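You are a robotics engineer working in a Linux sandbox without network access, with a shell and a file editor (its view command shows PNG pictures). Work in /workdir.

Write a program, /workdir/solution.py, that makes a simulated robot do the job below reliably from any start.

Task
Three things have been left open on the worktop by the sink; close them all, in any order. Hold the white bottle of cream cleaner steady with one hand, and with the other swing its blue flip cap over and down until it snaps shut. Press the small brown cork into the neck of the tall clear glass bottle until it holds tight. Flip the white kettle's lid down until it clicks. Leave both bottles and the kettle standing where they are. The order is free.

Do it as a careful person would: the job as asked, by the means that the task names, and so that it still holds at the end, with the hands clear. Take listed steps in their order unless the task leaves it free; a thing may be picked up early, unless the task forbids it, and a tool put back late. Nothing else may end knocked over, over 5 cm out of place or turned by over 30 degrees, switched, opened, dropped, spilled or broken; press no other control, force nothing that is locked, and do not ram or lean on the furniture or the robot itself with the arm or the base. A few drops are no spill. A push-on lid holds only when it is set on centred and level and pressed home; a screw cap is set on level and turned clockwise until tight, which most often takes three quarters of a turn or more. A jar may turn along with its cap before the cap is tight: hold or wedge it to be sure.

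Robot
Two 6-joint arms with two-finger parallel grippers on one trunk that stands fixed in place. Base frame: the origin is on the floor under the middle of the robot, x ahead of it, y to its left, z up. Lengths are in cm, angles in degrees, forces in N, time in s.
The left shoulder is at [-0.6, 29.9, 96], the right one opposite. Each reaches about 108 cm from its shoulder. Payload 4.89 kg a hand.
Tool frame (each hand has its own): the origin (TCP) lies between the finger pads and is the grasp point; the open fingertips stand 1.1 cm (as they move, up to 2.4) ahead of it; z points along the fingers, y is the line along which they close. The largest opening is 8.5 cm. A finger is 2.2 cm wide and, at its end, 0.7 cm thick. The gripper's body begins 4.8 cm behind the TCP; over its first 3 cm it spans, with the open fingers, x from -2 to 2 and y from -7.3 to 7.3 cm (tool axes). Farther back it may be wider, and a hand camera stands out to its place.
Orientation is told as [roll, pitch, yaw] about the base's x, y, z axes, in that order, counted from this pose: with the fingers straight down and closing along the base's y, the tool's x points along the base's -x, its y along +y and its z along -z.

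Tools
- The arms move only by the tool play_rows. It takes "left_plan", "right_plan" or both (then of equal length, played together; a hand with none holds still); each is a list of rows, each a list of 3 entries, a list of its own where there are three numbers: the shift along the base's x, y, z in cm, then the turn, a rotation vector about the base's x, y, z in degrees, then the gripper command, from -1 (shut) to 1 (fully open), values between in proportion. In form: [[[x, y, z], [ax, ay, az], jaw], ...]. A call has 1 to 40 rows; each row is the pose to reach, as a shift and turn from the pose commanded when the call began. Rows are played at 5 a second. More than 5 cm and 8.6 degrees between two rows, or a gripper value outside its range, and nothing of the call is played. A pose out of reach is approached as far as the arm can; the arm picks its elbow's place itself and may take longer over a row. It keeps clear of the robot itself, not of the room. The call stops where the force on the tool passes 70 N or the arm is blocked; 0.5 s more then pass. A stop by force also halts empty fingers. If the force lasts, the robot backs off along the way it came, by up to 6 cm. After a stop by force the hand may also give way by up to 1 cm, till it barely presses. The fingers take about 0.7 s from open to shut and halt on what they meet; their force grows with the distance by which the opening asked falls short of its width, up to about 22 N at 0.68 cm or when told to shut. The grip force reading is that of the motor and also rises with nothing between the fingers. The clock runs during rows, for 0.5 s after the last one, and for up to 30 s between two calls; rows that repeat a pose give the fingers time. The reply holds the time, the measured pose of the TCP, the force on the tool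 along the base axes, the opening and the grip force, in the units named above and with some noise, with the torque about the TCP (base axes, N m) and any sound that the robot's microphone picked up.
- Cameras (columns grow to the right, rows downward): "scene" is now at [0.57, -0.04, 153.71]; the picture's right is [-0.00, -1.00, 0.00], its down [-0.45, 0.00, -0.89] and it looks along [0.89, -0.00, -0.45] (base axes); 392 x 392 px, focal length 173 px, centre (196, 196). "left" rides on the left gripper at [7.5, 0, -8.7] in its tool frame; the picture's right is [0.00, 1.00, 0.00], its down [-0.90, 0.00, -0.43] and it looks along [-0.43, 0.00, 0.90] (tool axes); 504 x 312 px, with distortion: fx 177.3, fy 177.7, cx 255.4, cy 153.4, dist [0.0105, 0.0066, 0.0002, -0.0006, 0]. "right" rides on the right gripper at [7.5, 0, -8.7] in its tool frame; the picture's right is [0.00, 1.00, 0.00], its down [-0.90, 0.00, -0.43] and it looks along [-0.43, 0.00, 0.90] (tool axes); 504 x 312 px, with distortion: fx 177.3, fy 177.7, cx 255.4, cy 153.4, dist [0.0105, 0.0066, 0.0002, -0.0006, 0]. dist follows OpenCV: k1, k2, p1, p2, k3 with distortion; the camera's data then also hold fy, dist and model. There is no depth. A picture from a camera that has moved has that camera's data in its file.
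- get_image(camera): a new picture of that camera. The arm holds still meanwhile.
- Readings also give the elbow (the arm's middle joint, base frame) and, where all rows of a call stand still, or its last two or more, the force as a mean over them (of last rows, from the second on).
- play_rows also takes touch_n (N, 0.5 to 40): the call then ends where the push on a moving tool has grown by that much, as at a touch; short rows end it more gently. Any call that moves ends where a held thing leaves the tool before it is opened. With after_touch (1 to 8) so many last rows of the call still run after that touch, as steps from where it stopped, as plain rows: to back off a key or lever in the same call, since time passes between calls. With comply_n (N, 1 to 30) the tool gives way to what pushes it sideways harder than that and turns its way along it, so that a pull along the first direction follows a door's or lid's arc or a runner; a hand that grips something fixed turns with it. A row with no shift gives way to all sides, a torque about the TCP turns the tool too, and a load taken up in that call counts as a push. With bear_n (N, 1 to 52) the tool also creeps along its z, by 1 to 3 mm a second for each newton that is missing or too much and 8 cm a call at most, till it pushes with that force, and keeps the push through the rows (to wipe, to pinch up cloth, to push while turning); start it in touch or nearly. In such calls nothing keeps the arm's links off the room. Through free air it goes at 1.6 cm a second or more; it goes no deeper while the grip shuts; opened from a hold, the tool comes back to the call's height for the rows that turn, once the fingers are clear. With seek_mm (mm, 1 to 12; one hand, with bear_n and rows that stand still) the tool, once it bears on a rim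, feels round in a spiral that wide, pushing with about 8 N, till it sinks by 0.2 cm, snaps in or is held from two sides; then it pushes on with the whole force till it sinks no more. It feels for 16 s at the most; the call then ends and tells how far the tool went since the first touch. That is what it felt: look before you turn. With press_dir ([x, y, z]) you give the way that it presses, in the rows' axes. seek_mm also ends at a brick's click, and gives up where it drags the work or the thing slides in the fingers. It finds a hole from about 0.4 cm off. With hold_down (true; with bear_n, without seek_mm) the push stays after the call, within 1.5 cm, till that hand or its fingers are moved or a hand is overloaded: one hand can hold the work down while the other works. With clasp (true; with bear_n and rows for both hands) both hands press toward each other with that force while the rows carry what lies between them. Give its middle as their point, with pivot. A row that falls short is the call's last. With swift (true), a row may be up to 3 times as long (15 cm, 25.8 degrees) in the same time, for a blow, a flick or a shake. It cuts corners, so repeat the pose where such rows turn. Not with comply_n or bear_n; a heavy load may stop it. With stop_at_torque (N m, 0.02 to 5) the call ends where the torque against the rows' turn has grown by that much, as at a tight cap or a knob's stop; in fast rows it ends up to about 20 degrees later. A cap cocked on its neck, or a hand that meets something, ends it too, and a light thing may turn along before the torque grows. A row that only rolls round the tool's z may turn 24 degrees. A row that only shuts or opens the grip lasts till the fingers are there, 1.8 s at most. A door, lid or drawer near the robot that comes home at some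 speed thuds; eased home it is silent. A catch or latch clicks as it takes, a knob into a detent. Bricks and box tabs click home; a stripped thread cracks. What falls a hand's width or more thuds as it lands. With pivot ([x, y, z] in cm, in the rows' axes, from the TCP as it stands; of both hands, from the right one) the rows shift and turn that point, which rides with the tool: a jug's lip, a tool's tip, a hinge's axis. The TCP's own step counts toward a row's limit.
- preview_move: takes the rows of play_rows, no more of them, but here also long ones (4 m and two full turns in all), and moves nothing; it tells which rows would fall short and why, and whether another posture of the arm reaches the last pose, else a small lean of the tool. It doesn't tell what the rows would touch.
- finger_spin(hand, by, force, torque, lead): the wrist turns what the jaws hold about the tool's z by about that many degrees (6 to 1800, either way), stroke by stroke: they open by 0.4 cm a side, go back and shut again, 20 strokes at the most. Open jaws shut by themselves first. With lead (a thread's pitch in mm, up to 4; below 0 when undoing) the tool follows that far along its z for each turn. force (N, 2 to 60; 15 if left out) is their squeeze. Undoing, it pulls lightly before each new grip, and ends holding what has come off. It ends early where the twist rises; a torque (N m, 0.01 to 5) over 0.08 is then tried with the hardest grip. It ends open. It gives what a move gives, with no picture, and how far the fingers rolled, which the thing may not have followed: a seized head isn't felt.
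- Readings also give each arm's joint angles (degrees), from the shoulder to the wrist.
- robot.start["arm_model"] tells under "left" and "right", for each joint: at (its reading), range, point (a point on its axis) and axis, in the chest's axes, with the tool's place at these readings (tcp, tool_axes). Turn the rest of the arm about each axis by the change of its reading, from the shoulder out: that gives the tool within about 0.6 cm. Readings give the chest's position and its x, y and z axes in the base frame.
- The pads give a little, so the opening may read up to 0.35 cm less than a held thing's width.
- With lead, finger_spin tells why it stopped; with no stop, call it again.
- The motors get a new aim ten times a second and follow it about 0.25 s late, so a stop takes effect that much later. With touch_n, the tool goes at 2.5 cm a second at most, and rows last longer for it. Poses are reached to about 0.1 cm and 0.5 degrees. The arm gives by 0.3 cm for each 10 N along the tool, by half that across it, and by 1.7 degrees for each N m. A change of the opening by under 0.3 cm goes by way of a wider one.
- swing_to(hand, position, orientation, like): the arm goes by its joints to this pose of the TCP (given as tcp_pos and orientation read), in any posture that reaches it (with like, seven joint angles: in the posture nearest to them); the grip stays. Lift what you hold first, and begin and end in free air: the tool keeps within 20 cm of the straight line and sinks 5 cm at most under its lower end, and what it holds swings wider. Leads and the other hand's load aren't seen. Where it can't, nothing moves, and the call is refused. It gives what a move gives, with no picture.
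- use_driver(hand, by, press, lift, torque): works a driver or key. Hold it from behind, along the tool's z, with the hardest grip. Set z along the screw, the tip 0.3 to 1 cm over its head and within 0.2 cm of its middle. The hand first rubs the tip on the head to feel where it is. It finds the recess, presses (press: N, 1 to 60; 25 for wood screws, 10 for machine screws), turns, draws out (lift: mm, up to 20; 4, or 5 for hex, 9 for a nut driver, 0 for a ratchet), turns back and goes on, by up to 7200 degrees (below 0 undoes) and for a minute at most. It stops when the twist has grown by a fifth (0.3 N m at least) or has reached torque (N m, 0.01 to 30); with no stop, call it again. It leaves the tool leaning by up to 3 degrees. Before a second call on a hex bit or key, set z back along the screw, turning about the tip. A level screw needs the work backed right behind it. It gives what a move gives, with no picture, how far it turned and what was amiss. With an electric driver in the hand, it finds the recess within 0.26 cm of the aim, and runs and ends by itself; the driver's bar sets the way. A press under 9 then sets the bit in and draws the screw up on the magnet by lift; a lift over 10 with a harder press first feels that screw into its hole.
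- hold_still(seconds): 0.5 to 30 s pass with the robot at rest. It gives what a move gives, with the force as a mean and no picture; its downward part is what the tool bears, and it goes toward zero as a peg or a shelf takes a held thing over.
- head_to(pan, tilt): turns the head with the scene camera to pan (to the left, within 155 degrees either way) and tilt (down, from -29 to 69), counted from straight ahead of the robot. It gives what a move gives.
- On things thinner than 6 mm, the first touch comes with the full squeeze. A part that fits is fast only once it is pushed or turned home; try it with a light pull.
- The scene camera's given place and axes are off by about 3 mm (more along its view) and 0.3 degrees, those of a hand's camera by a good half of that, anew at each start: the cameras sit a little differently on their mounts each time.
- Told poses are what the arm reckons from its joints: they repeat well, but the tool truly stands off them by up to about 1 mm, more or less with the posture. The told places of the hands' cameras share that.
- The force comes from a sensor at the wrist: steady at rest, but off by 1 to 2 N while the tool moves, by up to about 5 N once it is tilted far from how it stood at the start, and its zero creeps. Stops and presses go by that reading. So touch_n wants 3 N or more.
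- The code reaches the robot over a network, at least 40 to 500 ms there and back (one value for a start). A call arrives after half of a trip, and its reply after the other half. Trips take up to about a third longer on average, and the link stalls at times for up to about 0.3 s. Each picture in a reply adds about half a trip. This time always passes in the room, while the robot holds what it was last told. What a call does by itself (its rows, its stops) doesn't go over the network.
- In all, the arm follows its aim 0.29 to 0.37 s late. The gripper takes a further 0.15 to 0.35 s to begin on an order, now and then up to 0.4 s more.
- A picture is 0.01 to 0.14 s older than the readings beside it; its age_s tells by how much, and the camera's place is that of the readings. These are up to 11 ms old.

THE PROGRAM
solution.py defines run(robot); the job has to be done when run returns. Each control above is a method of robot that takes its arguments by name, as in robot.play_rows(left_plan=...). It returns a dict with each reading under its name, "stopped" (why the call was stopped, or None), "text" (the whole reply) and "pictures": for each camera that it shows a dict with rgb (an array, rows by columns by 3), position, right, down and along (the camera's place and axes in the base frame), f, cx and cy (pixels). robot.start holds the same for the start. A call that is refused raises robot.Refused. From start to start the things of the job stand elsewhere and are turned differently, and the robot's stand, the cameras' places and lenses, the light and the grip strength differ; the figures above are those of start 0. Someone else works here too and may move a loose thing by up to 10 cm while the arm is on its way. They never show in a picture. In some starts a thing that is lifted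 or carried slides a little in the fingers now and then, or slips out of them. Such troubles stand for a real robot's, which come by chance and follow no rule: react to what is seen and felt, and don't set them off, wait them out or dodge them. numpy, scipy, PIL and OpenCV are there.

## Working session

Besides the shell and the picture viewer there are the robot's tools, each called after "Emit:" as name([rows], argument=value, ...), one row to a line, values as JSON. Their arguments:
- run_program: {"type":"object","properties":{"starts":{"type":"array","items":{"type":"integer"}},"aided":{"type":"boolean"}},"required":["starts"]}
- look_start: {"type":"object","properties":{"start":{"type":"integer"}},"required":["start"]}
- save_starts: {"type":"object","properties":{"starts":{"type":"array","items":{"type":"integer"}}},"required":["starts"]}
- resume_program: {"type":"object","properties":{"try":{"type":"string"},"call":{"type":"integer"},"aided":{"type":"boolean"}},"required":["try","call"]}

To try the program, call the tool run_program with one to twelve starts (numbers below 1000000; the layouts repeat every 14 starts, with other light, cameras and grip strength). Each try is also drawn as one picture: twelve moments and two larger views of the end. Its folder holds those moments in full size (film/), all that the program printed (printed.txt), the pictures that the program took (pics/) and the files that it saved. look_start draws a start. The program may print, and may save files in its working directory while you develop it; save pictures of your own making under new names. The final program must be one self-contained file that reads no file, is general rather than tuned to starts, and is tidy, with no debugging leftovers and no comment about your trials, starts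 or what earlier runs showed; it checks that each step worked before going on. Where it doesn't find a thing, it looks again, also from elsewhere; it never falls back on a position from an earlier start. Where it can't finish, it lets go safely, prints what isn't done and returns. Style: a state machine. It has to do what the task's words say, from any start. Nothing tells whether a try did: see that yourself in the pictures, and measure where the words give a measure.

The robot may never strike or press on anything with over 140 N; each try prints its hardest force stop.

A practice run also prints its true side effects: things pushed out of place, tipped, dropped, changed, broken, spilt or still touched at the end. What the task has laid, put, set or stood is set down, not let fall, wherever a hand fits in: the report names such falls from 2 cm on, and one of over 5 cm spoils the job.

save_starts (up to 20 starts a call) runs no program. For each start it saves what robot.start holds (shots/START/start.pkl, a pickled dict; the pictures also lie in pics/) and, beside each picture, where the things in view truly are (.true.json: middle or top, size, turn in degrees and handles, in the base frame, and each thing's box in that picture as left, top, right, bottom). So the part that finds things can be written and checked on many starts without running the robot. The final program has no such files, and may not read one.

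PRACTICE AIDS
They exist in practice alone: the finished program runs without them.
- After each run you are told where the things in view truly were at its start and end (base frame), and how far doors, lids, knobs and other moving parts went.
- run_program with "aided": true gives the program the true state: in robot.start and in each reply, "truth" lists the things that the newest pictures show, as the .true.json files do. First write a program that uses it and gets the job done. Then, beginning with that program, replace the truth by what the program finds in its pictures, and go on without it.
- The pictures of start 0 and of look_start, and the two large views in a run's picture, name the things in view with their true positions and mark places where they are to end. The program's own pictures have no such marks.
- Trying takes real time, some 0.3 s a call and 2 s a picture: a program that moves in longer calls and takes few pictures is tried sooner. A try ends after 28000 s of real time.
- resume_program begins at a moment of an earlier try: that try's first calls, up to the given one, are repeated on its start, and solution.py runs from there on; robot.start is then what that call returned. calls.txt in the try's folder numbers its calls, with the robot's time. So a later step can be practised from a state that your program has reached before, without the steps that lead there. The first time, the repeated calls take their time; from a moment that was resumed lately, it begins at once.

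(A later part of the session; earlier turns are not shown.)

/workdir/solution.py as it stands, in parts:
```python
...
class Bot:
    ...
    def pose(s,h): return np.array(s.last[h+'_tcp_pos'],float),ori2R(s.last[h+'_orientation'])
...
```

```bash
cd /workdir; mkdir -p src
cat > src/a_geometry.py <<'E'
"""Close the cream cleaner's flip cap, cork the glass bottle and shut the kettle's lid.

Lengths are in cm and forces in N, in the robot's base frame.  Things are found by fitting
their known shapes to the camera pictures; every arm path is checked against a model of the
room before it is played.  The job itself is the state machine at the end of the file.
"""
from collections import namedtuple
from itertools import product

import cv2
import numpy as np
from scipy import ndimage, optimize
from scipy.spatial.transform import Rotation

# ---------------------------------------------------------------------------------------------
# Geometry
# ---------------------------------------------------------------------------------------------

WORKTOP = 90.0                      # height of the worktop
SKYLINE = WORKTOP + 38.5            # nothing on the worktop is taller than this
UP = np.array([0.0, 0.0, 1.0])
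FINGERS_DOWN = np.diag([-1.0, 1.0, -1.0])
CAMERA_IN_TOOL = np.array([7.5, 0.0, -8.7])
FULL_GAP = 8.5

Pose = namedtuple("Pose", "p R")


def unit(v):
    return v / np.linalg.norm(v, axis=-1, keepdims=True)


def heading(azimuth):
    """The level unit vector(s) at this azimuth (degrees)."""
    a = np.radians(azimuth)
    return np.stack([np.cos(a), np.sin(a), np.zeros_like(a)], -1)


def azimuth_of(v):
    return np.degrees(np.arctan2(v[1], v[0]))


def wrap(degrees):
    return (degrees + 180.0) % 360.0 - 180.0


def above(xy, height):
    """The point(s) at this height over the worktop."""
    xy = np.asarray(xy, float)
    return np.concatenate([xy[..., :2], np.full(xy.shape[:-1] + (1,), WORKTOP + height)], -1)


def attitude(azimuth, tilt, roll=0.0):
    """Tool axes with the fingers leaning by tilt from straight down toward azimuth.

    With roll 0 the hand camera is on the under side, with roll 180 on the upper side.
    """
    lean = Rotation.from_euler("ZY", [azimuth, -tilt], degrees=True).as_matrix()
    return lean @ FINGERS_DOWN @ Rotation.from_euler("z", roll, degrees=True).as_matrix()


def turn_between(a, b):
    """The rotation vector (degrees) that takes the axes a to the axes b."""
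    return Rotation.from_matrix(b @ np.swapaxes(a, -1, -2)).as_rotvec(degrees=True)


def interpolate(poses, step, turn_step):
    """Positions and axes along the straight lines through the poses, without the first pose."""
    places, axes = [], []
    for a, b in zip(poses, poses[1:]):
        turn = np.zeros(3) if a.R is b.R else turn_between(a.R, b.R)
        count = max(1, int(np.ceil(max(np.linalg.norm(b.p - a.p) / step,
                                       np.linalg.norm(turn) / turn_step))))
        share = np.arange(1, count + 1)[:, None] / count
        places.append(a.p + share * (b.p - a.p))
        axes.append(Rotation.from_rotvec(share * turn, degrees=True).as_matrix() @ a.R)
    return np.concatenate(places), np.concatenate(axes)


def tip_ahead(gap):
    """How far the fingertips stand ahead of the TCP at this opening."""
    return 2.4 - 1.3 * (gap / FULL_GAP) ** 2.5


E
cat > src/b_arm.py <<'E'
# ---------------------------------------------------------------------------------------------
# Models of the arms and of the room
# ---------------------------------------------------------------------------------------------

Balls = namedtuple("Balls", "centres radii")
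Post = namedtuple("Post", "x y radius bottom top")
FINGER_BALLS = 12                   # the first balls of an arm are its finger pads


def hand_balls(gap):
    """Balls (x, y, z, radius in the tool frame) that fill the hand, its camera and the wrist."""
    tip, pad = tip_ahead(gap), gap / 2 + 0.35
    balls = [(x, side * pad, tip - back, 0.65)
             for side in (1, -1) for x in (0.55, -0.55) for back in (0.5, 1.7, 3.0)]
    for side in (1, -1):
        balls += [(0, side * (pad + 0.7), tip - 4.8, 1.6), (0, side * (3.2 + gap / 4), -6.3, 2.1),
                  (0, side * (3.0 + gap / 6), -8.8, 2.1)]
    balls += [(0, 0, -7.0, 2.3), (7.9, 0, -10.3, 3.0), (4.8, 0, -12.0, 2.2)]
    balls += [(0, 0, -z, 4.0) for z in (9.8, 12.5, 15.0, 18.0, 21.0)] + [(0, 0, -25.5, 4.8)]
    return np.array(balls)


class Arm:
    """Kinematics of one arm (the right one mirrors the left).  Joint values are in radians."""

    LIMITS = np.radians([[-150, -75, 14, -55, 25, -168], [150, 100, 150, 250, 155, 168]])

    def __init__(self, side, model, chest):
        self.mirror = np.array([1.0, 1.0 if side == "left" else -1.0, 1.0])
        point = np.array(model["point"]) + chest
        across = np.array(model["axis"][1])
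        link = point[4] - point[3]
        self.base = point[0] * self.mirror
        self.upper = np.linalg.norm(np.cross(point[3] - point[1], across))
        self.fore = np.linalg.norm(np.cross(link, across))
        self.offset = abs((point[5] - point[0]) @ across)
        knuckle, tool = np.array(model["axis"][5]), np.array(model["axis"][6])
        self.knuckle = abs((point[6] - point[5]) @ knuckle)
        self.hand = abs((np.array(model["tcp"]) + chest - point[5]) @ tool)

    def _reflect(self, axes):
        return axes * self.mirror[:, None] * self.mirror

    def inverse(self, places, axes):
        """Joint values for tool poses, with the elbow up; NaN where a pose is out of reach."""
        axes = self._reflect(axes)
        tool_x, tool_z = axes[..., 0], axes[..., 2]
        wrist = places * self.mirror - self.hand * tool_z - self.base
        with np.errstate(invalid="ignore", divide="ignore"):
            pan = (-np.arcsin(self.offset / np.hypot(wrist[..., 0], wrist[..., 1]))
                   - np.arctan2(wrist[..., 1], wrist[..., 0]))
            out = heading(-np.degrees(pan))
            across = np.cross(UP, out)
            swing = np.arcsin(np.sum(tool_z * across, -1))
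            link = unit(np.cross(tool_z, across))
            reach = np.sum((wrist - self.knuckle * link) * out, -1)
            rise = wrist[..., 2] - self.knuckle * link[..., 2]
            elbow = np.arccos((reach ** 2 + rise ** 2 - self.upper ** 2 - self.fore ** 2)
                              / (2 * self.upper * self.fore))
            lift = np.arctan2(reach, rise) - np.arctan2(self.fore * np.sin(elbow),
                                                        self.upper + self.fore * np.cos(elbow))
            bend = lift + elbow + np.pi / 2 - np.arctan2(np.sum(link * out, -1), link[..., 2])
            roll = np.arctan2(np.sum(tool_x * np.cross(tool_z, link), -1), -np.sum(tool_x * link, -1))
        return np.stack([pan, lift, elbow, bend, swing + np.pi / 2, roll], -1)

    def allows(self, joints):
        """Whether these joint values are all within the arm's comfortable range."""
        return np.all((joints >= self.LIMITS[0]) & (joints <= self.LIMITS[1]), -1)

    def _skeleton(self, joints):
        pan, lift, elbow, bend, swing, roll = (joints[..., i, None] for i in range(6))
        out = heading(-np.degrees(pan[..., 0]))
        across = np.cross(UP, out)

        def leaning(angle):
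            return np.sin(angle) * out + np.cos(angle) * UP

        link = leaning(lift + elbow - bend + np.pi / 2)
        middle = self.base + self.upper * leaning(lift)
        wrist = middle + self.fore * leaning(lift + elbow)
        tool_z = np.sin(swing) * np.cross(across, link) - np.cos(swing) * across
        tool_x = np.sin(roll) * np.cross(tool_z, link) - np.cos(roll) * link
        place = wrist - self.offset * across + self.knuckle * link + self.hand * tool_z
        return across, link, middle, wrist, place, np.stack([tool_x, np.cross(tool_z, tool_x), tool_z], -1)

    def forward(self, joints):
        place, axes = self._skeleton(joints)[-2:]
        return place * self.mirror, self._reflect(axes)

    def balls(self, joints, gap):
        """Balls that fill the whole arm at these joint values."""
        across, link, middle, wrist, place, axes = self._skeleton(joints)
        hand = hand_balls(gap)
        centres = [place[..., None, :] + hand[:, :3] @ np.swapaxes(axes, -1, -2)]
        radii = [hand[:, 3]]
        aside = self.offset * across
        for a, b, radius, count in ((wrist - aside - 2 * link, wrist - aside + self.knuckle * link, 4.6, 4),
                                    (wrist + 2 * across, wrist - aside, 4.6, 5),
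                                    (middle, wrist, 4.9, 9),
                                    (middle, middle - 1.2 * aside, 6.4, 4),
                                    (self.base - aside, middle - aside, 6.0, 8)):
            centres.append(a[..., None, :] + np.linspace(0, 1, count)[:, None] * (b - a)[..., None, :])
            radii.append(np.full(count, radius))
        return Balls(np.concatenate(centres, -2) * self.mirror, np.concatenate(radii))


def distance_to_posts(points, posts):
    """Distance from each point to the nearest of some upright cylinders."""
    if not posts:
        return np.full(points.shape[:-1], np.inf)
    x, y, radius, bottom, top = np.array(posts).T
    level = np.hypot(points[..., 0, None] - x, points[..., 1, None] - y) - radius
    rise = np.maximum(points[..., 2, None] - top, bottom - points[..., 2, None])
    outside = np.hypot(np.maximum(level, 0), np.maximum(rise, 0))
    return (outside + np.minimum(np.maximum(level, rise), 0)).min(-1)


def distance_to_step(points, front, top):
    """Distance from each point to the block that lies beyond x = front and under z = top."""
    ahead, rise = front - points[..., 0], points[..., 2] - top
    return np.hypot(np.maximum(ahead, 0), np.maximum(rise, 0)) + np.minimum(np.maximum(ahead, rise), 0)


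def distance_between(a, b):
    """Least distance between two sets of balls, for each posture of the first."""
    offsets = a.centres[..., :, None, :] - b.centres
    return (np.linalg.norm(offsets, axis=-1) - a.radii[:, None] - b.radii).min((-1, -2))


class Room:
    """The worktop with the clutter along its back, the wall and the robot's own mast."""

    MAST = [Post(-4.0, 0.0, 10.0, 0.0, 165.0)]

    def __init__(self, front):
        self.front = front

    def clearance(self, balls, posts, fingers_near=()):
        """Least distance of the arm from the room and from the posts, for each posture.

        The finger pads may come near the worktop, and they may touch the posts in fingers_near.
        """
        points = balls.centres
        free = np.minimum.reduce([distance_to_step(points, self.front + 40.0, WORKTOP + 17.0),
                                  distance_to_step(points, self.front + 48.0, np.inf),
                                  distance_to_posts(points, list(posts) + self.MAST)])
        handled = np.minimum(distance_to_posts(points, list(fingers_near)),
                             distance_to_step(points, self.front, WORKTOP))
        handled[..., :FINGER_BALLS] = np.inf
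        return (np.minimum(free, handled) - balls.radii).min(-1)

    def headroom(self, balls):
        """Least distance of the arm from the space in which anything on the worktop may stand."""
        over = (distance_to_step(balls.centres, self.front, SKYLINE) - balls.radii).min(-1)
        return np.minimum(over, self.clearance(balls, []))


E
python3 - <<'E'
exec(open('src/a_geometry.py').read()+open('src/b_arm.py').read())
import pickle
d=pickle.load(open('shots/0/start.pkl','rb'))
def ori(o): return Rotation.from_euler('xyz',o,degrees=True).as_matrix()@FINGERS_DOWN
for s in('left','right'):
    a=Arm(s,d['arm_model'][s],np.array(d['chest position'])); print(a.base,a.upper,a.fore,a.offset,a.knuckle,a.hand)
    q=a.inverse(np.array(d[s+'_tcp_pos']),ori(d[s+'_orientation'])); print(np.degrees(q).round(1),d[s+'_joint angles'])
    R=attitude(40,50,30); p=np.array([55,10,110.]); q=a.inverse(p,R); P,RR=a.forward(q); print(np.degrees(q).round(1),np.abs(P-p).max(),np.abs(RR-R).max(), a.balls(q,3).centres.shape)
E
```

```text
[ 6.01 41.99 96.  ] 42.49563665178665 39.202791094640595 13.395556000000003 9.998879999999998 24.198645000000017
[28.5  0.9 55.3 56.2 90.  28.5] [28.5, 0.9, 0.0, 55.3, 56.2, 90.0, 28.5]
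[ 37.8  11.3 100.5 126.  138.5  41.4] 1.4210854715202004e-14 1.1102230246251565e-16 (57, 3)
[ 6.01 42.01 96.  ] 42.50327696844924 39.205347339041005 13.405222999999996 10.006210999999995 24.210115
[ 16.1 -13.2  67.3  54.3  89.9  16.2] [16.1, -13.2, 0.0, 67.4, 54.3, 89.9, 16.2]
[ 34.4  14.6 104.7 169.2  85.7  26.4] 1.4210854715202004e-14 2.220446049250313e-16 (57, 3)
```

```bash
cd /workdir; cat > src/c_body.py <<'E'
# ---------------------------------------------------------------------------------------------
# The robot: pictures, readings and checked moves
# ---------------------------------------------------------------------------------------------

SIDES = ("left", "right")
OTHER = {"left": "right", "right": "left"}


class Setback(Exception):
    """A step did not go as planned; the state machine recovers and tries again."""


class View:
    """One picture with its camera's geometry and the pixels that the robot does not cover."""

    def __init__(self, picture, robot_balls):
        self.rgb = picture["rgb"].astype(np.float32)
        self.origin = np.array(picture["position"], float)
        u, _, vt = np.linalg.svd(np.array([picture["right"], picture["down"], picture["along"]], float))
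        self.axes = u @ vt
        self.focal = np.array([picture["f"], picture.get("fy", picture["f"])])
        self.centre = np.array([picture["cx"], picture["cy"]])
        self.dist = np.array(picture.get("dist", np.zeros(5)), float)
        self.free = self._uncovered(robot_balls)
        self.layers = {}

    def _uncovered(self, balls):
        rows, columns = self.rgb.shape[:2]
        rays = self.rays(np.stack(np.meshgrid(np.arange(0, columns, 2), np.arange(0, rows, 2)), -1))
        covered = np.zeros(rays.shape[:2], bool)
        for offset, radius in zip(balls.centres - self.origin, balls.radii):
            reach = offset @ offset - radius ** 2
            if reach > 4.0 ** 2:
                covered |= rays @ offset > np.sqrt(reach)
        free = cv2.resize((~covered).astype(np.uint8), (columns, rows), interpolation=cv2.INTER_NEAREST)
        return cv2.erode(free, np.ones((5, 5), np.uint8), borderValue=0).astype(np.float32)

    def project(self, points):
        """Pixels (column, row) of points; those behind the camera land far outside the picture."""
        local = (points - self.origin) @ self.axes.T
        depth = np.maximum(local[..., 2], 1e-3)
        x, y = np.clip(local[..., 0] / depth, -9, 9), np.clip(local[..., 1] / depth, -9, 9)
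        k1, k2, p1, p2, k3 = self.dist
        r2 = x * x + y * y
        gain = 1 + r2 * (k1 + r2 * (k2 + r2 * k3))
        bent = np.stack([x * gain + 2 * p1 * x * y + p2 * (r2 + 2 * x * x),
                         y * gain + 2 * p2 * x * y + p1 * (r2 + 2 * y * y)], -1)
        return bent * self.focal + self.centre

    def rays(self, pixels):
        matrix = np.diag([*self.focal, 1.0])
        matrix[:2, 2] = self.centre
        flat = cv2.undistortPoints(np.array(pixels, float).reshape(-1, 1, 2), matrix, self.dist)
        flat = flat.reshape(np.shape(pixels))
        return unit(np.concatenate([flat, np.ones(flat.shape[:-1] + (1,))], -1) @ self.axes)

    def layer(self, function):
        """A map computed from this picture, kept for later use."""
        if function not in self.layers:
            self.layers[function] = function(self.rgb).astype(np.float32)
        return self.layers[function]


class Body:
    """Both arms, the head and the cameras, with the latest readings and the sounds heard."""

    STEP, TURN_STEP = 4.0, 7.5      # longest row in free air

    def __init__(self, robot):
        self.robot = robot
        self.reply = robot.start
        chest = np.array(robot.start["chest position"])
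        self.arm = {side: Arm(side, robot.start["arm_model"][side], chest) for side in SIDES}
        self.aim = {side: self.pose(side) for side in SIDES}
        self.jaw = {side: self.gap(side) for side in SIDES}
        self.room = Room(front=35.0)
        self.sounds = []

    # Readings

    def pose(self, side):
        turn = Rotation.from_euler("xyz", self.reply[side + "_orientation"], degrees=True)
        return Pose(np.array(self.reply[side + "_tcp_pos"], float), turn.as_matrix() @ FINGERS_DOWN)

    def joints(self, side):
        return self.arm[side].inverse(*self.pose(side))

    def gap(self, side):
        return self.reply[side + "_opening"]

    def force(self, side):
        return np.array(self.reply.get(side + "_mean force", self.reply[side + "_ft_force"]), float)

    def balls(self, side):
        return self.arm[side].balls(np.radians(np.delete(self.reply[side + "_joint angles"], 2)), self.gap(side))

    def listen(self):
        """All that was heard since the last time of asking."""
        heard, self.sounds = " ".join(self.sounds), []
        return heard

    def _note(self, reply):
        if reply.get("heard"):
            self.sounds.append(str(reply["heard"]))
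        return reply

    # Pictures

    def look(self, camera):
        picture = self._note(self.robot.get_image(camera=camera))["pictures"][camera]
        return View(picture, Balls(*map(np.concatenate, zip(*map(self.balls, SIDES)))))

    def face(self, point):
        """Turn the head toward a point and take a picture."""
        offset = point - self.robot.start["pictures"]["scene"]["position"]
        tilt = np.degrees(np.arctan2(-offset[2], np.hypot(*offset[:2])))
        self.reply = self._note(self.robot.head_to(pan=float(azimuth_of(offset)), tilt=float(tilt)))
        return self.look("scene")

    # Moves

    def _play(self, side, places, axes, **options):
        """Play poses as rows; tell whether the call was stopped."""
        aim = self.aim[side]
        jaw = float(np.clip(2 * self.jaw[side] / FULL_GAP - 1, -1, 1))
        rows = [[shift.tolist(), turn.tolist(), jaw]
                for shift, turn in zip(places - aim.p, turn_between(aim.R, axes))]
        self.reply = self._note(self.robot.play_rows(**{side + "_plan": rows}, **options))
        now, last = self.pose(side), Pose(places[-1], axes[-1])
        self.aim[side] = Pose(last.p if np.linalg.norm(now.p - last.p) < 0.15 else now.p,
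                              last.R if np.linalg.norm(turn_between(now.R, last.R)) < 0.8 else now.R)
        return bool(self.reply["stopped"])

    def _play_all(self, side, places, axes, **options):
        for first in range(0, len(places), 22):
            if self._play(side, places[first:first + 22], axes[first:first + 22], **options):
                raise Setback(f"the {side} hand was stopped on its way")
        if np.linalg.norm(self.pose(side).p - places[-1]) > 1.0:
            raise Setback(f"the {side} hand fell short of its aim")

    def follow(self, side, poses, step=STEP, **options):
        """Move the hand along straight lines through the poses."""
        self._play_all(side, *interpolate([self.aim[side], *poses], step, self.TURN_STEP), **options)

    def shifted(self, side, shift):
        return Pose(self.aim[side].p + shift, self.aim[side].R)

    def feel(self, side, shift, force, step=0.2):
        """Move the hand slowly by shift; tell whether it met something on the way."""
        places, axes = interpolate([self.aim[side], self.shifted(side, shift)],
                                   max(step, np.linalg.norm(shift) / 39), self.TURN_STEP)
        return self._play(side, places, axes, touch_n=force)

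    def stay(self, side, rows, **options):
        aim = self.aim[side]
        self._play(side, np.array([aim.p] * rows), np.array([aim.R] * rows), **options)

    def press_down(self, side, force, rows=7):
        self.stay(side, rows, bear_n=force, press_dir=[0, 0, -1])

    def grip(self, side, gap):
        """Ask for this opening of the fingers and tell the one that they reach."""
        self.jaw[side] = gap
        self.stay(side, 3)
        return self.gap(side)

    def travel(self, side, goal):
        """Swing the hand by its joints to the goal, over everything on the worktop."""
        arm = self.arm[side]
        start, end = self.joints(side), arm.inverse(*goal)
        other, gap = self.balls(OTHER[side]), max(self.gap(side), self.jaw[side])

        def margin(joints):
            balls = arm.balls(joints, gap)
            return np.minimum(self.room.headroom(balls), distance_between(balls, other) - 2.0)

        def drawn_in(joints):
            return np.array([joints[0], *np.radians([-15.0, 62.0]),
                             joints[3] + np.radians(47.0) - joints[1] - joints[2], *joints[4:]])

        least = min(1.0, margin(start), margin(end)) - 0.6
        for vias in ([], [drawn_in((start + end) / 2)], [drawn_in(start), drawn_in(end)]):
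            corners = [start, *vias, end]
            path = np.concatenate([np.linspace(a, b, 40)[1:] for a, b in zip(corners, corners[1:])])
            if margin(path).min() >= least:
                break
        else:
            raise Setback(f"no free way for the {side} arm")
        path = np.concatenate([[start], path])
        places, axes = arm.forward(path)
        effort = np.cumsum([0, *np.maximum(
            np.linalg.norm(np.diff(places, axis=0), axis=1) / self.STEP,
            np.linalg.norm(turn_between(axes[:-1], axes[1:]), axis=1) / self.TURN_STEP)])
        marks = np.linspace(0, effort[-1], int(effort[-1]) + 2)[1:]
        self._play_all(side, *arm.forward(np.stack([np.interp(marks, effort, q) for q in path.T], -1)))

    def park(self, side):
        """Bring the hand to its resting place, out of the other arm's way."""
        place = np.array([34.0, 52.0, SKYLINE + 12.0]) * self.arm[side].mirror
        if np.linalg.norm(self.pose(side).p - place) > 1.0:
            self.travel(side, Pose(place, FINGERS_DOWN))


E
cat > exp/rec.py <<'E'
import pickle
_look=Body.look
_n=[0]
def _rec(self,camera,name=''):
    r=self._note(self.robot.get_image(camera=camera)); p=r['pictures'][camera]
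    balls=Balls(*map(np.concatenate, zip(*map(self.balls, SIDES))))
    _n[0]+=1
    pickle.dump(dict(p,truth=r.get('truth'),cam=camera,reply={k:v for k,v in self.reply.items() if k not in('pictures','text')}),open(f'v{_n[0]:02d}_{name or camera}.pkl','wb'))
    return View(p,balls)
Body.look=_rec
E
cat > exp/e9.py <<'E'
def overlook(b,side,target,height,tilts=(0,10,20,30),rolls=(0,),offs=(0,6,12,18),gap=8.5):
    arm=b.arm[side]; best=None
    base=arm.base*arm.mirror; az0=azimuth_of(target-base); q0=b.joints(side)
    for tilt,roll,off,da in product(tilts,rolls,offs,range(-60,61,10)):
        R=attitude(az0+da,tilt,roll); cam=above(target,height)-heading(az0)*off
        P=Pose(cam-R@CAMERA_IN_TOOL,R); q=arm.inverse(*P)
        if not arm.allows(q): continue
        d=(target-cam)@R; ang=np.degrees(np.arctan2(-d[0],d[2]))
        if not -5<ang<28: continue
        if b.room.headroom(arm.balls(q,gap))<0.5: continue
        cost=off+0.02*np.degrees(np.abs(q-q0)).max()+0.05*abs(tilt-tilts[0])
        if best is None or cost<best[0]: best=(cost,P,(tilt,roll,off,da))
    print('overlook',side,best and best[2])
    return best and best[1]
def run(robot):
    b=Body(robot); rng=np.random.default_rng()
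    T={t['name']:t for t in robot.start['truth']}
    k=np.array(T['kettle lid']['pivot']); sh=k-[63.1,-39.5,114.4]; b.room=Room(42+sh[0])
    g=np.array(T['tall glass bottle']['centre']); c=np.array(T['cream cleaner']['centre']); ck=np.array([57,35.1,92])+sh
    pickle.dump(T,open('truth.pkl','wb'))
    def sv(y): return Pose(np.array([52.,y,141]),attitude(0,12))
    b.travel('left',sv(42)); b.travel('right',sv(-10)); b.look('left','sA'); b.look('right','sB')
    b.travel('right',sv(-38)); b.travel('left',sv(16)); b.look('left','sC'); b.look('right','sD')
    b.park('left'); b.park('right')
    b.reply=robot.head_to(pan=0,tilt=40); b.look('scene','sE')
    j=lambda s=0.5: np.r_[rng.normal(0,s,2),0]
    b.travel('right',overlook(b,'right',k+[4.4,5.5,0]+j(),52)); b.look('right','kettle')
    s='left' if c[1]>0 else 'right'
    if s=='left': b.park('right')
    b.travel(s,overlook(b,s,above(c,20)+j(),50)); b.look(s,'cap')
    b.park('right')
    b.jaw['left']=2.3
    b.travel('left',overlook(b,'left',above(g,25)+j(),54,tilts=(20,30),rolls=(180,),gap=2.3)); b.look('left','glass1')
    print(np.degrees(b.joints('left')).round(1),b.reply['left_joint angles'])
    b.follow('left',[b.shifted('left',unit(above(g,0)-above(b.arm['left'].base,0))*-3)]); b.look('left','glass2')
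    b.travel('left',overlook(b,'left',ck+j(),54,tilts=(20,30),rolls=(180,),gap=2.3)); b.look('left','cork')
E
cat src/a_geometry.py src/b_arm.py src/c_body.py exp/rec.py exp/e9.py > solution.py
```

```text
(no output)
```

Emit:
run_program(starts=[0,9], aided=true)

```text
start 0: the program ran to its end; ended at 30 s after 23 calls; force stops 0; side effects: none; picture: runs/011_start0/film.png
truly, at the start (base frame, cm): cream cleaner middle [60.2, -13.5, 100.3], turned -58.0 degrees; cream cleaner flip lid middle [63.5, -11.4, 111.4], turned to 150.0 degrees (shut 0.0, open 150.0); tall glass bottle middle [59.3, 45.8, 107.5], turned -180.0 degrees; kettle lid middle [63.8, -38.7, 121.4], turned to 81.9 degrees (shut 0.0, open 82.0)
truly, at the end (base frame, cm): cream cleaner middle [60.2, -13.5, 100.3], turned -58.0 degrees; cream cleaner flip lid middle [63.5, -11.4, 111.4], turned to 150.0 degrees (shut 0.0, open 150.0); tall glass bottle middle [59.3, 45.8, 107.5], turned -180.0 degrees; kettle lid middle [63.8, -38.7, 121.4], turned to 81.9 degrees (shut 0.0, open 82.0); tall bottle's cork middle [57.0, 35.0, 91.8], turned -90.0 degrees
truly, parts that move: cream cleaner flip lid turns from 0 (shut) to 150 (open) degrees: 150 at the start, 150 to 150 on the way, 150 at the end; kettle lid turns from 0 (shut) to 82 (open) degrees: 81.9 at the start, 81.9 to 81.9 on the way, 81.9 at the end; toaster lever slides from 0 (shut) to 58 (open) mm: -0 at the start, -0 to -0 on the way, -0 at the end; kettle switch turns from 0 (shut) to 14 (open) degrees: -0 at the start, -0 to -0 on the way, -0 at the end; browning dial turns from 0 (shut) to 270 (open) degrees: 0 at the start, 0 to 0 on the way, 0 at the end; toaster cancel button slides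 from 0 (shut) to 4 (open) mm: -0 at the start, -0 to -0 on the way, -0 at the end
overlook right (0, 0, 6, -10)
overlook right (0, 0, 6, -30)
overlook left (20, 180, 0, 60)
[  -7.9    0.5   66.2   78.   106.6 -124.9] [-7.9, 0.5, 0.0, 66.1, 77.9, 106.6, -124.9]
overlook left (20, 180, 0, 50)

start 9: the program ran to its end; ended at 36 s after 23 calls; force stops 0; side effects: none; picture: runs/011_start9/film.png
truly, at the start (base frame, cm): cream cleaner middle [72.3, -10.6, 100.3], turned -159.0 degrees; cream cleaner flip lid middle [73.7, -14.3, 111.4], turned to 150.0 degrees (shut 0.0, open 150.0); tall glass bottle middle [72.1, 39.0, 107.5], turned -43.0 degrees; kettle lid middle [68.8, -33.7, 121.4], turned to 81.9 degrees (shut 0.0, open 82.0)
truly, at the end (base frame, cm): cream cleaner middle [72.3, -10.6, 100.3], turned -159.0 degrees; cream cleaner flip lid middle [73.7, -14.3, 111.4], turned to 150.0 degrees (shut 0.0, open 150.0); tall glass bottle middle [72.1, 39.0, 107.5], turned -43.0 degrees; kettle lid middle [68.8, -33.7, 121.4], turned to 81.9 degrees (shut 0.0, open 82.0); tall bottle's cork middle [62.0, 40.0, 91.8], turned -90.0 degrees
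truly, parts that move: cream cleaner flip lid turns from 0 (shut) to 150 (open) degrees: 150 at the start, 150 to 150 on the way, 150 at the end; kettle lid turns from 0 (shut) to 82 (open) degrees: 81.9 at the start, 81.9 to 81.9 on the way, 81.9 at the end; kettle switch turns from 0 (shut) to 14 (open) degrees: -0 at the start, -0 to -0 on the way, -0 at the end; toaster lever slides from 0 (shut) to 58 (open) mm: -0 at the start, -0 to -0 on the way, -0 at the end; browning dial turns from 0 (shut) to 270 (open) degrees: 0 at the start, 0 to 0 on the way, 0 at the end
overlook right (0, 0, 12, 20)
overlook right (0, 0, 12, 50)
overlook left (20, 180, 0, 60)
[  -0.6   21.    41.    73.   107.  -124.1] [-0.6, 21.0, 0.0, 41.1, 73.1, 107.0, -124.2]
overlook left (20, 180, 0, 60)
```

```bash
cd /workdir; cat > tools/dev.py <<'E'
import glob,pickle,sys,os,time
_src=sorted(glob.glob('/workdir/src/[a-z]_*.py'))
for _f in _src: exec(compile(open(_f).read(),_f,'exec'))
_d=pickle.load(open('/workdir/shots/0/start.pkl','rb'))
ARMS={s:Arm(s,_d['arm_model'][s],np.array(_d['chest position'])) for s in SIDES}
def load(f):
    p=pickle.load(open(f,'rb')); r=p['reply']
    B=[ARMS[s].balls(np.radians(np.delete(r[s+'_joint angles'],2)),r[s+'_opening']) for s in SIDES]
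    v=View(p,Balls(*map(np.concatenate,zip(*B)))); v.rec=p; v.file=f
    return v
def views(run,pat='*'): return [load(f) for f in sorted(glob.glob(f'{run}/v[0-9][0-9]_{pat}.pkl'))]
def grid(ims,cols,out='/workdir/tmp/a.png',sc=1):
    ims=[np.clip(i if i.ndim==3 else np.dstack([i]*3),0,255).astype(np.uint8) for i in ims]
    if sc!=1: ims=[cv2.resize(i,None,fx=sc,fy=sc,interpolation=cv2.INTER_CUBIC if sc>1 else cv2.INTER_AREA) for i in ims]
    H=max(i.shape[0] for i in ims);W=max(i.shape[1] for i in ims)
    M=np.zeros((-(-len(ims)//cols)*H,cols*W,3),np.uint8)
    for k,i in enumerate(ims): M[k//cols*H:k//cols*H+i.shape[0],k%cols*W:k%cols*W+i.shape[1]]=i
    cv2.imwrite(out,M[:,:,::-1])
def masked(v):
    im=v.rgb.copy(); im[...,0]+=60*(1-v.free); return im
E
python3 - <<'E'
exec(open('tools/dev.py').read())
V=views('runs/011_start9')
grid([masked(v)[:312] if v.rec['cam']!='scene' else masked(v)[60:372] for v in V[:1]+V[2:]],3)
E
```

```text
(no output)
```

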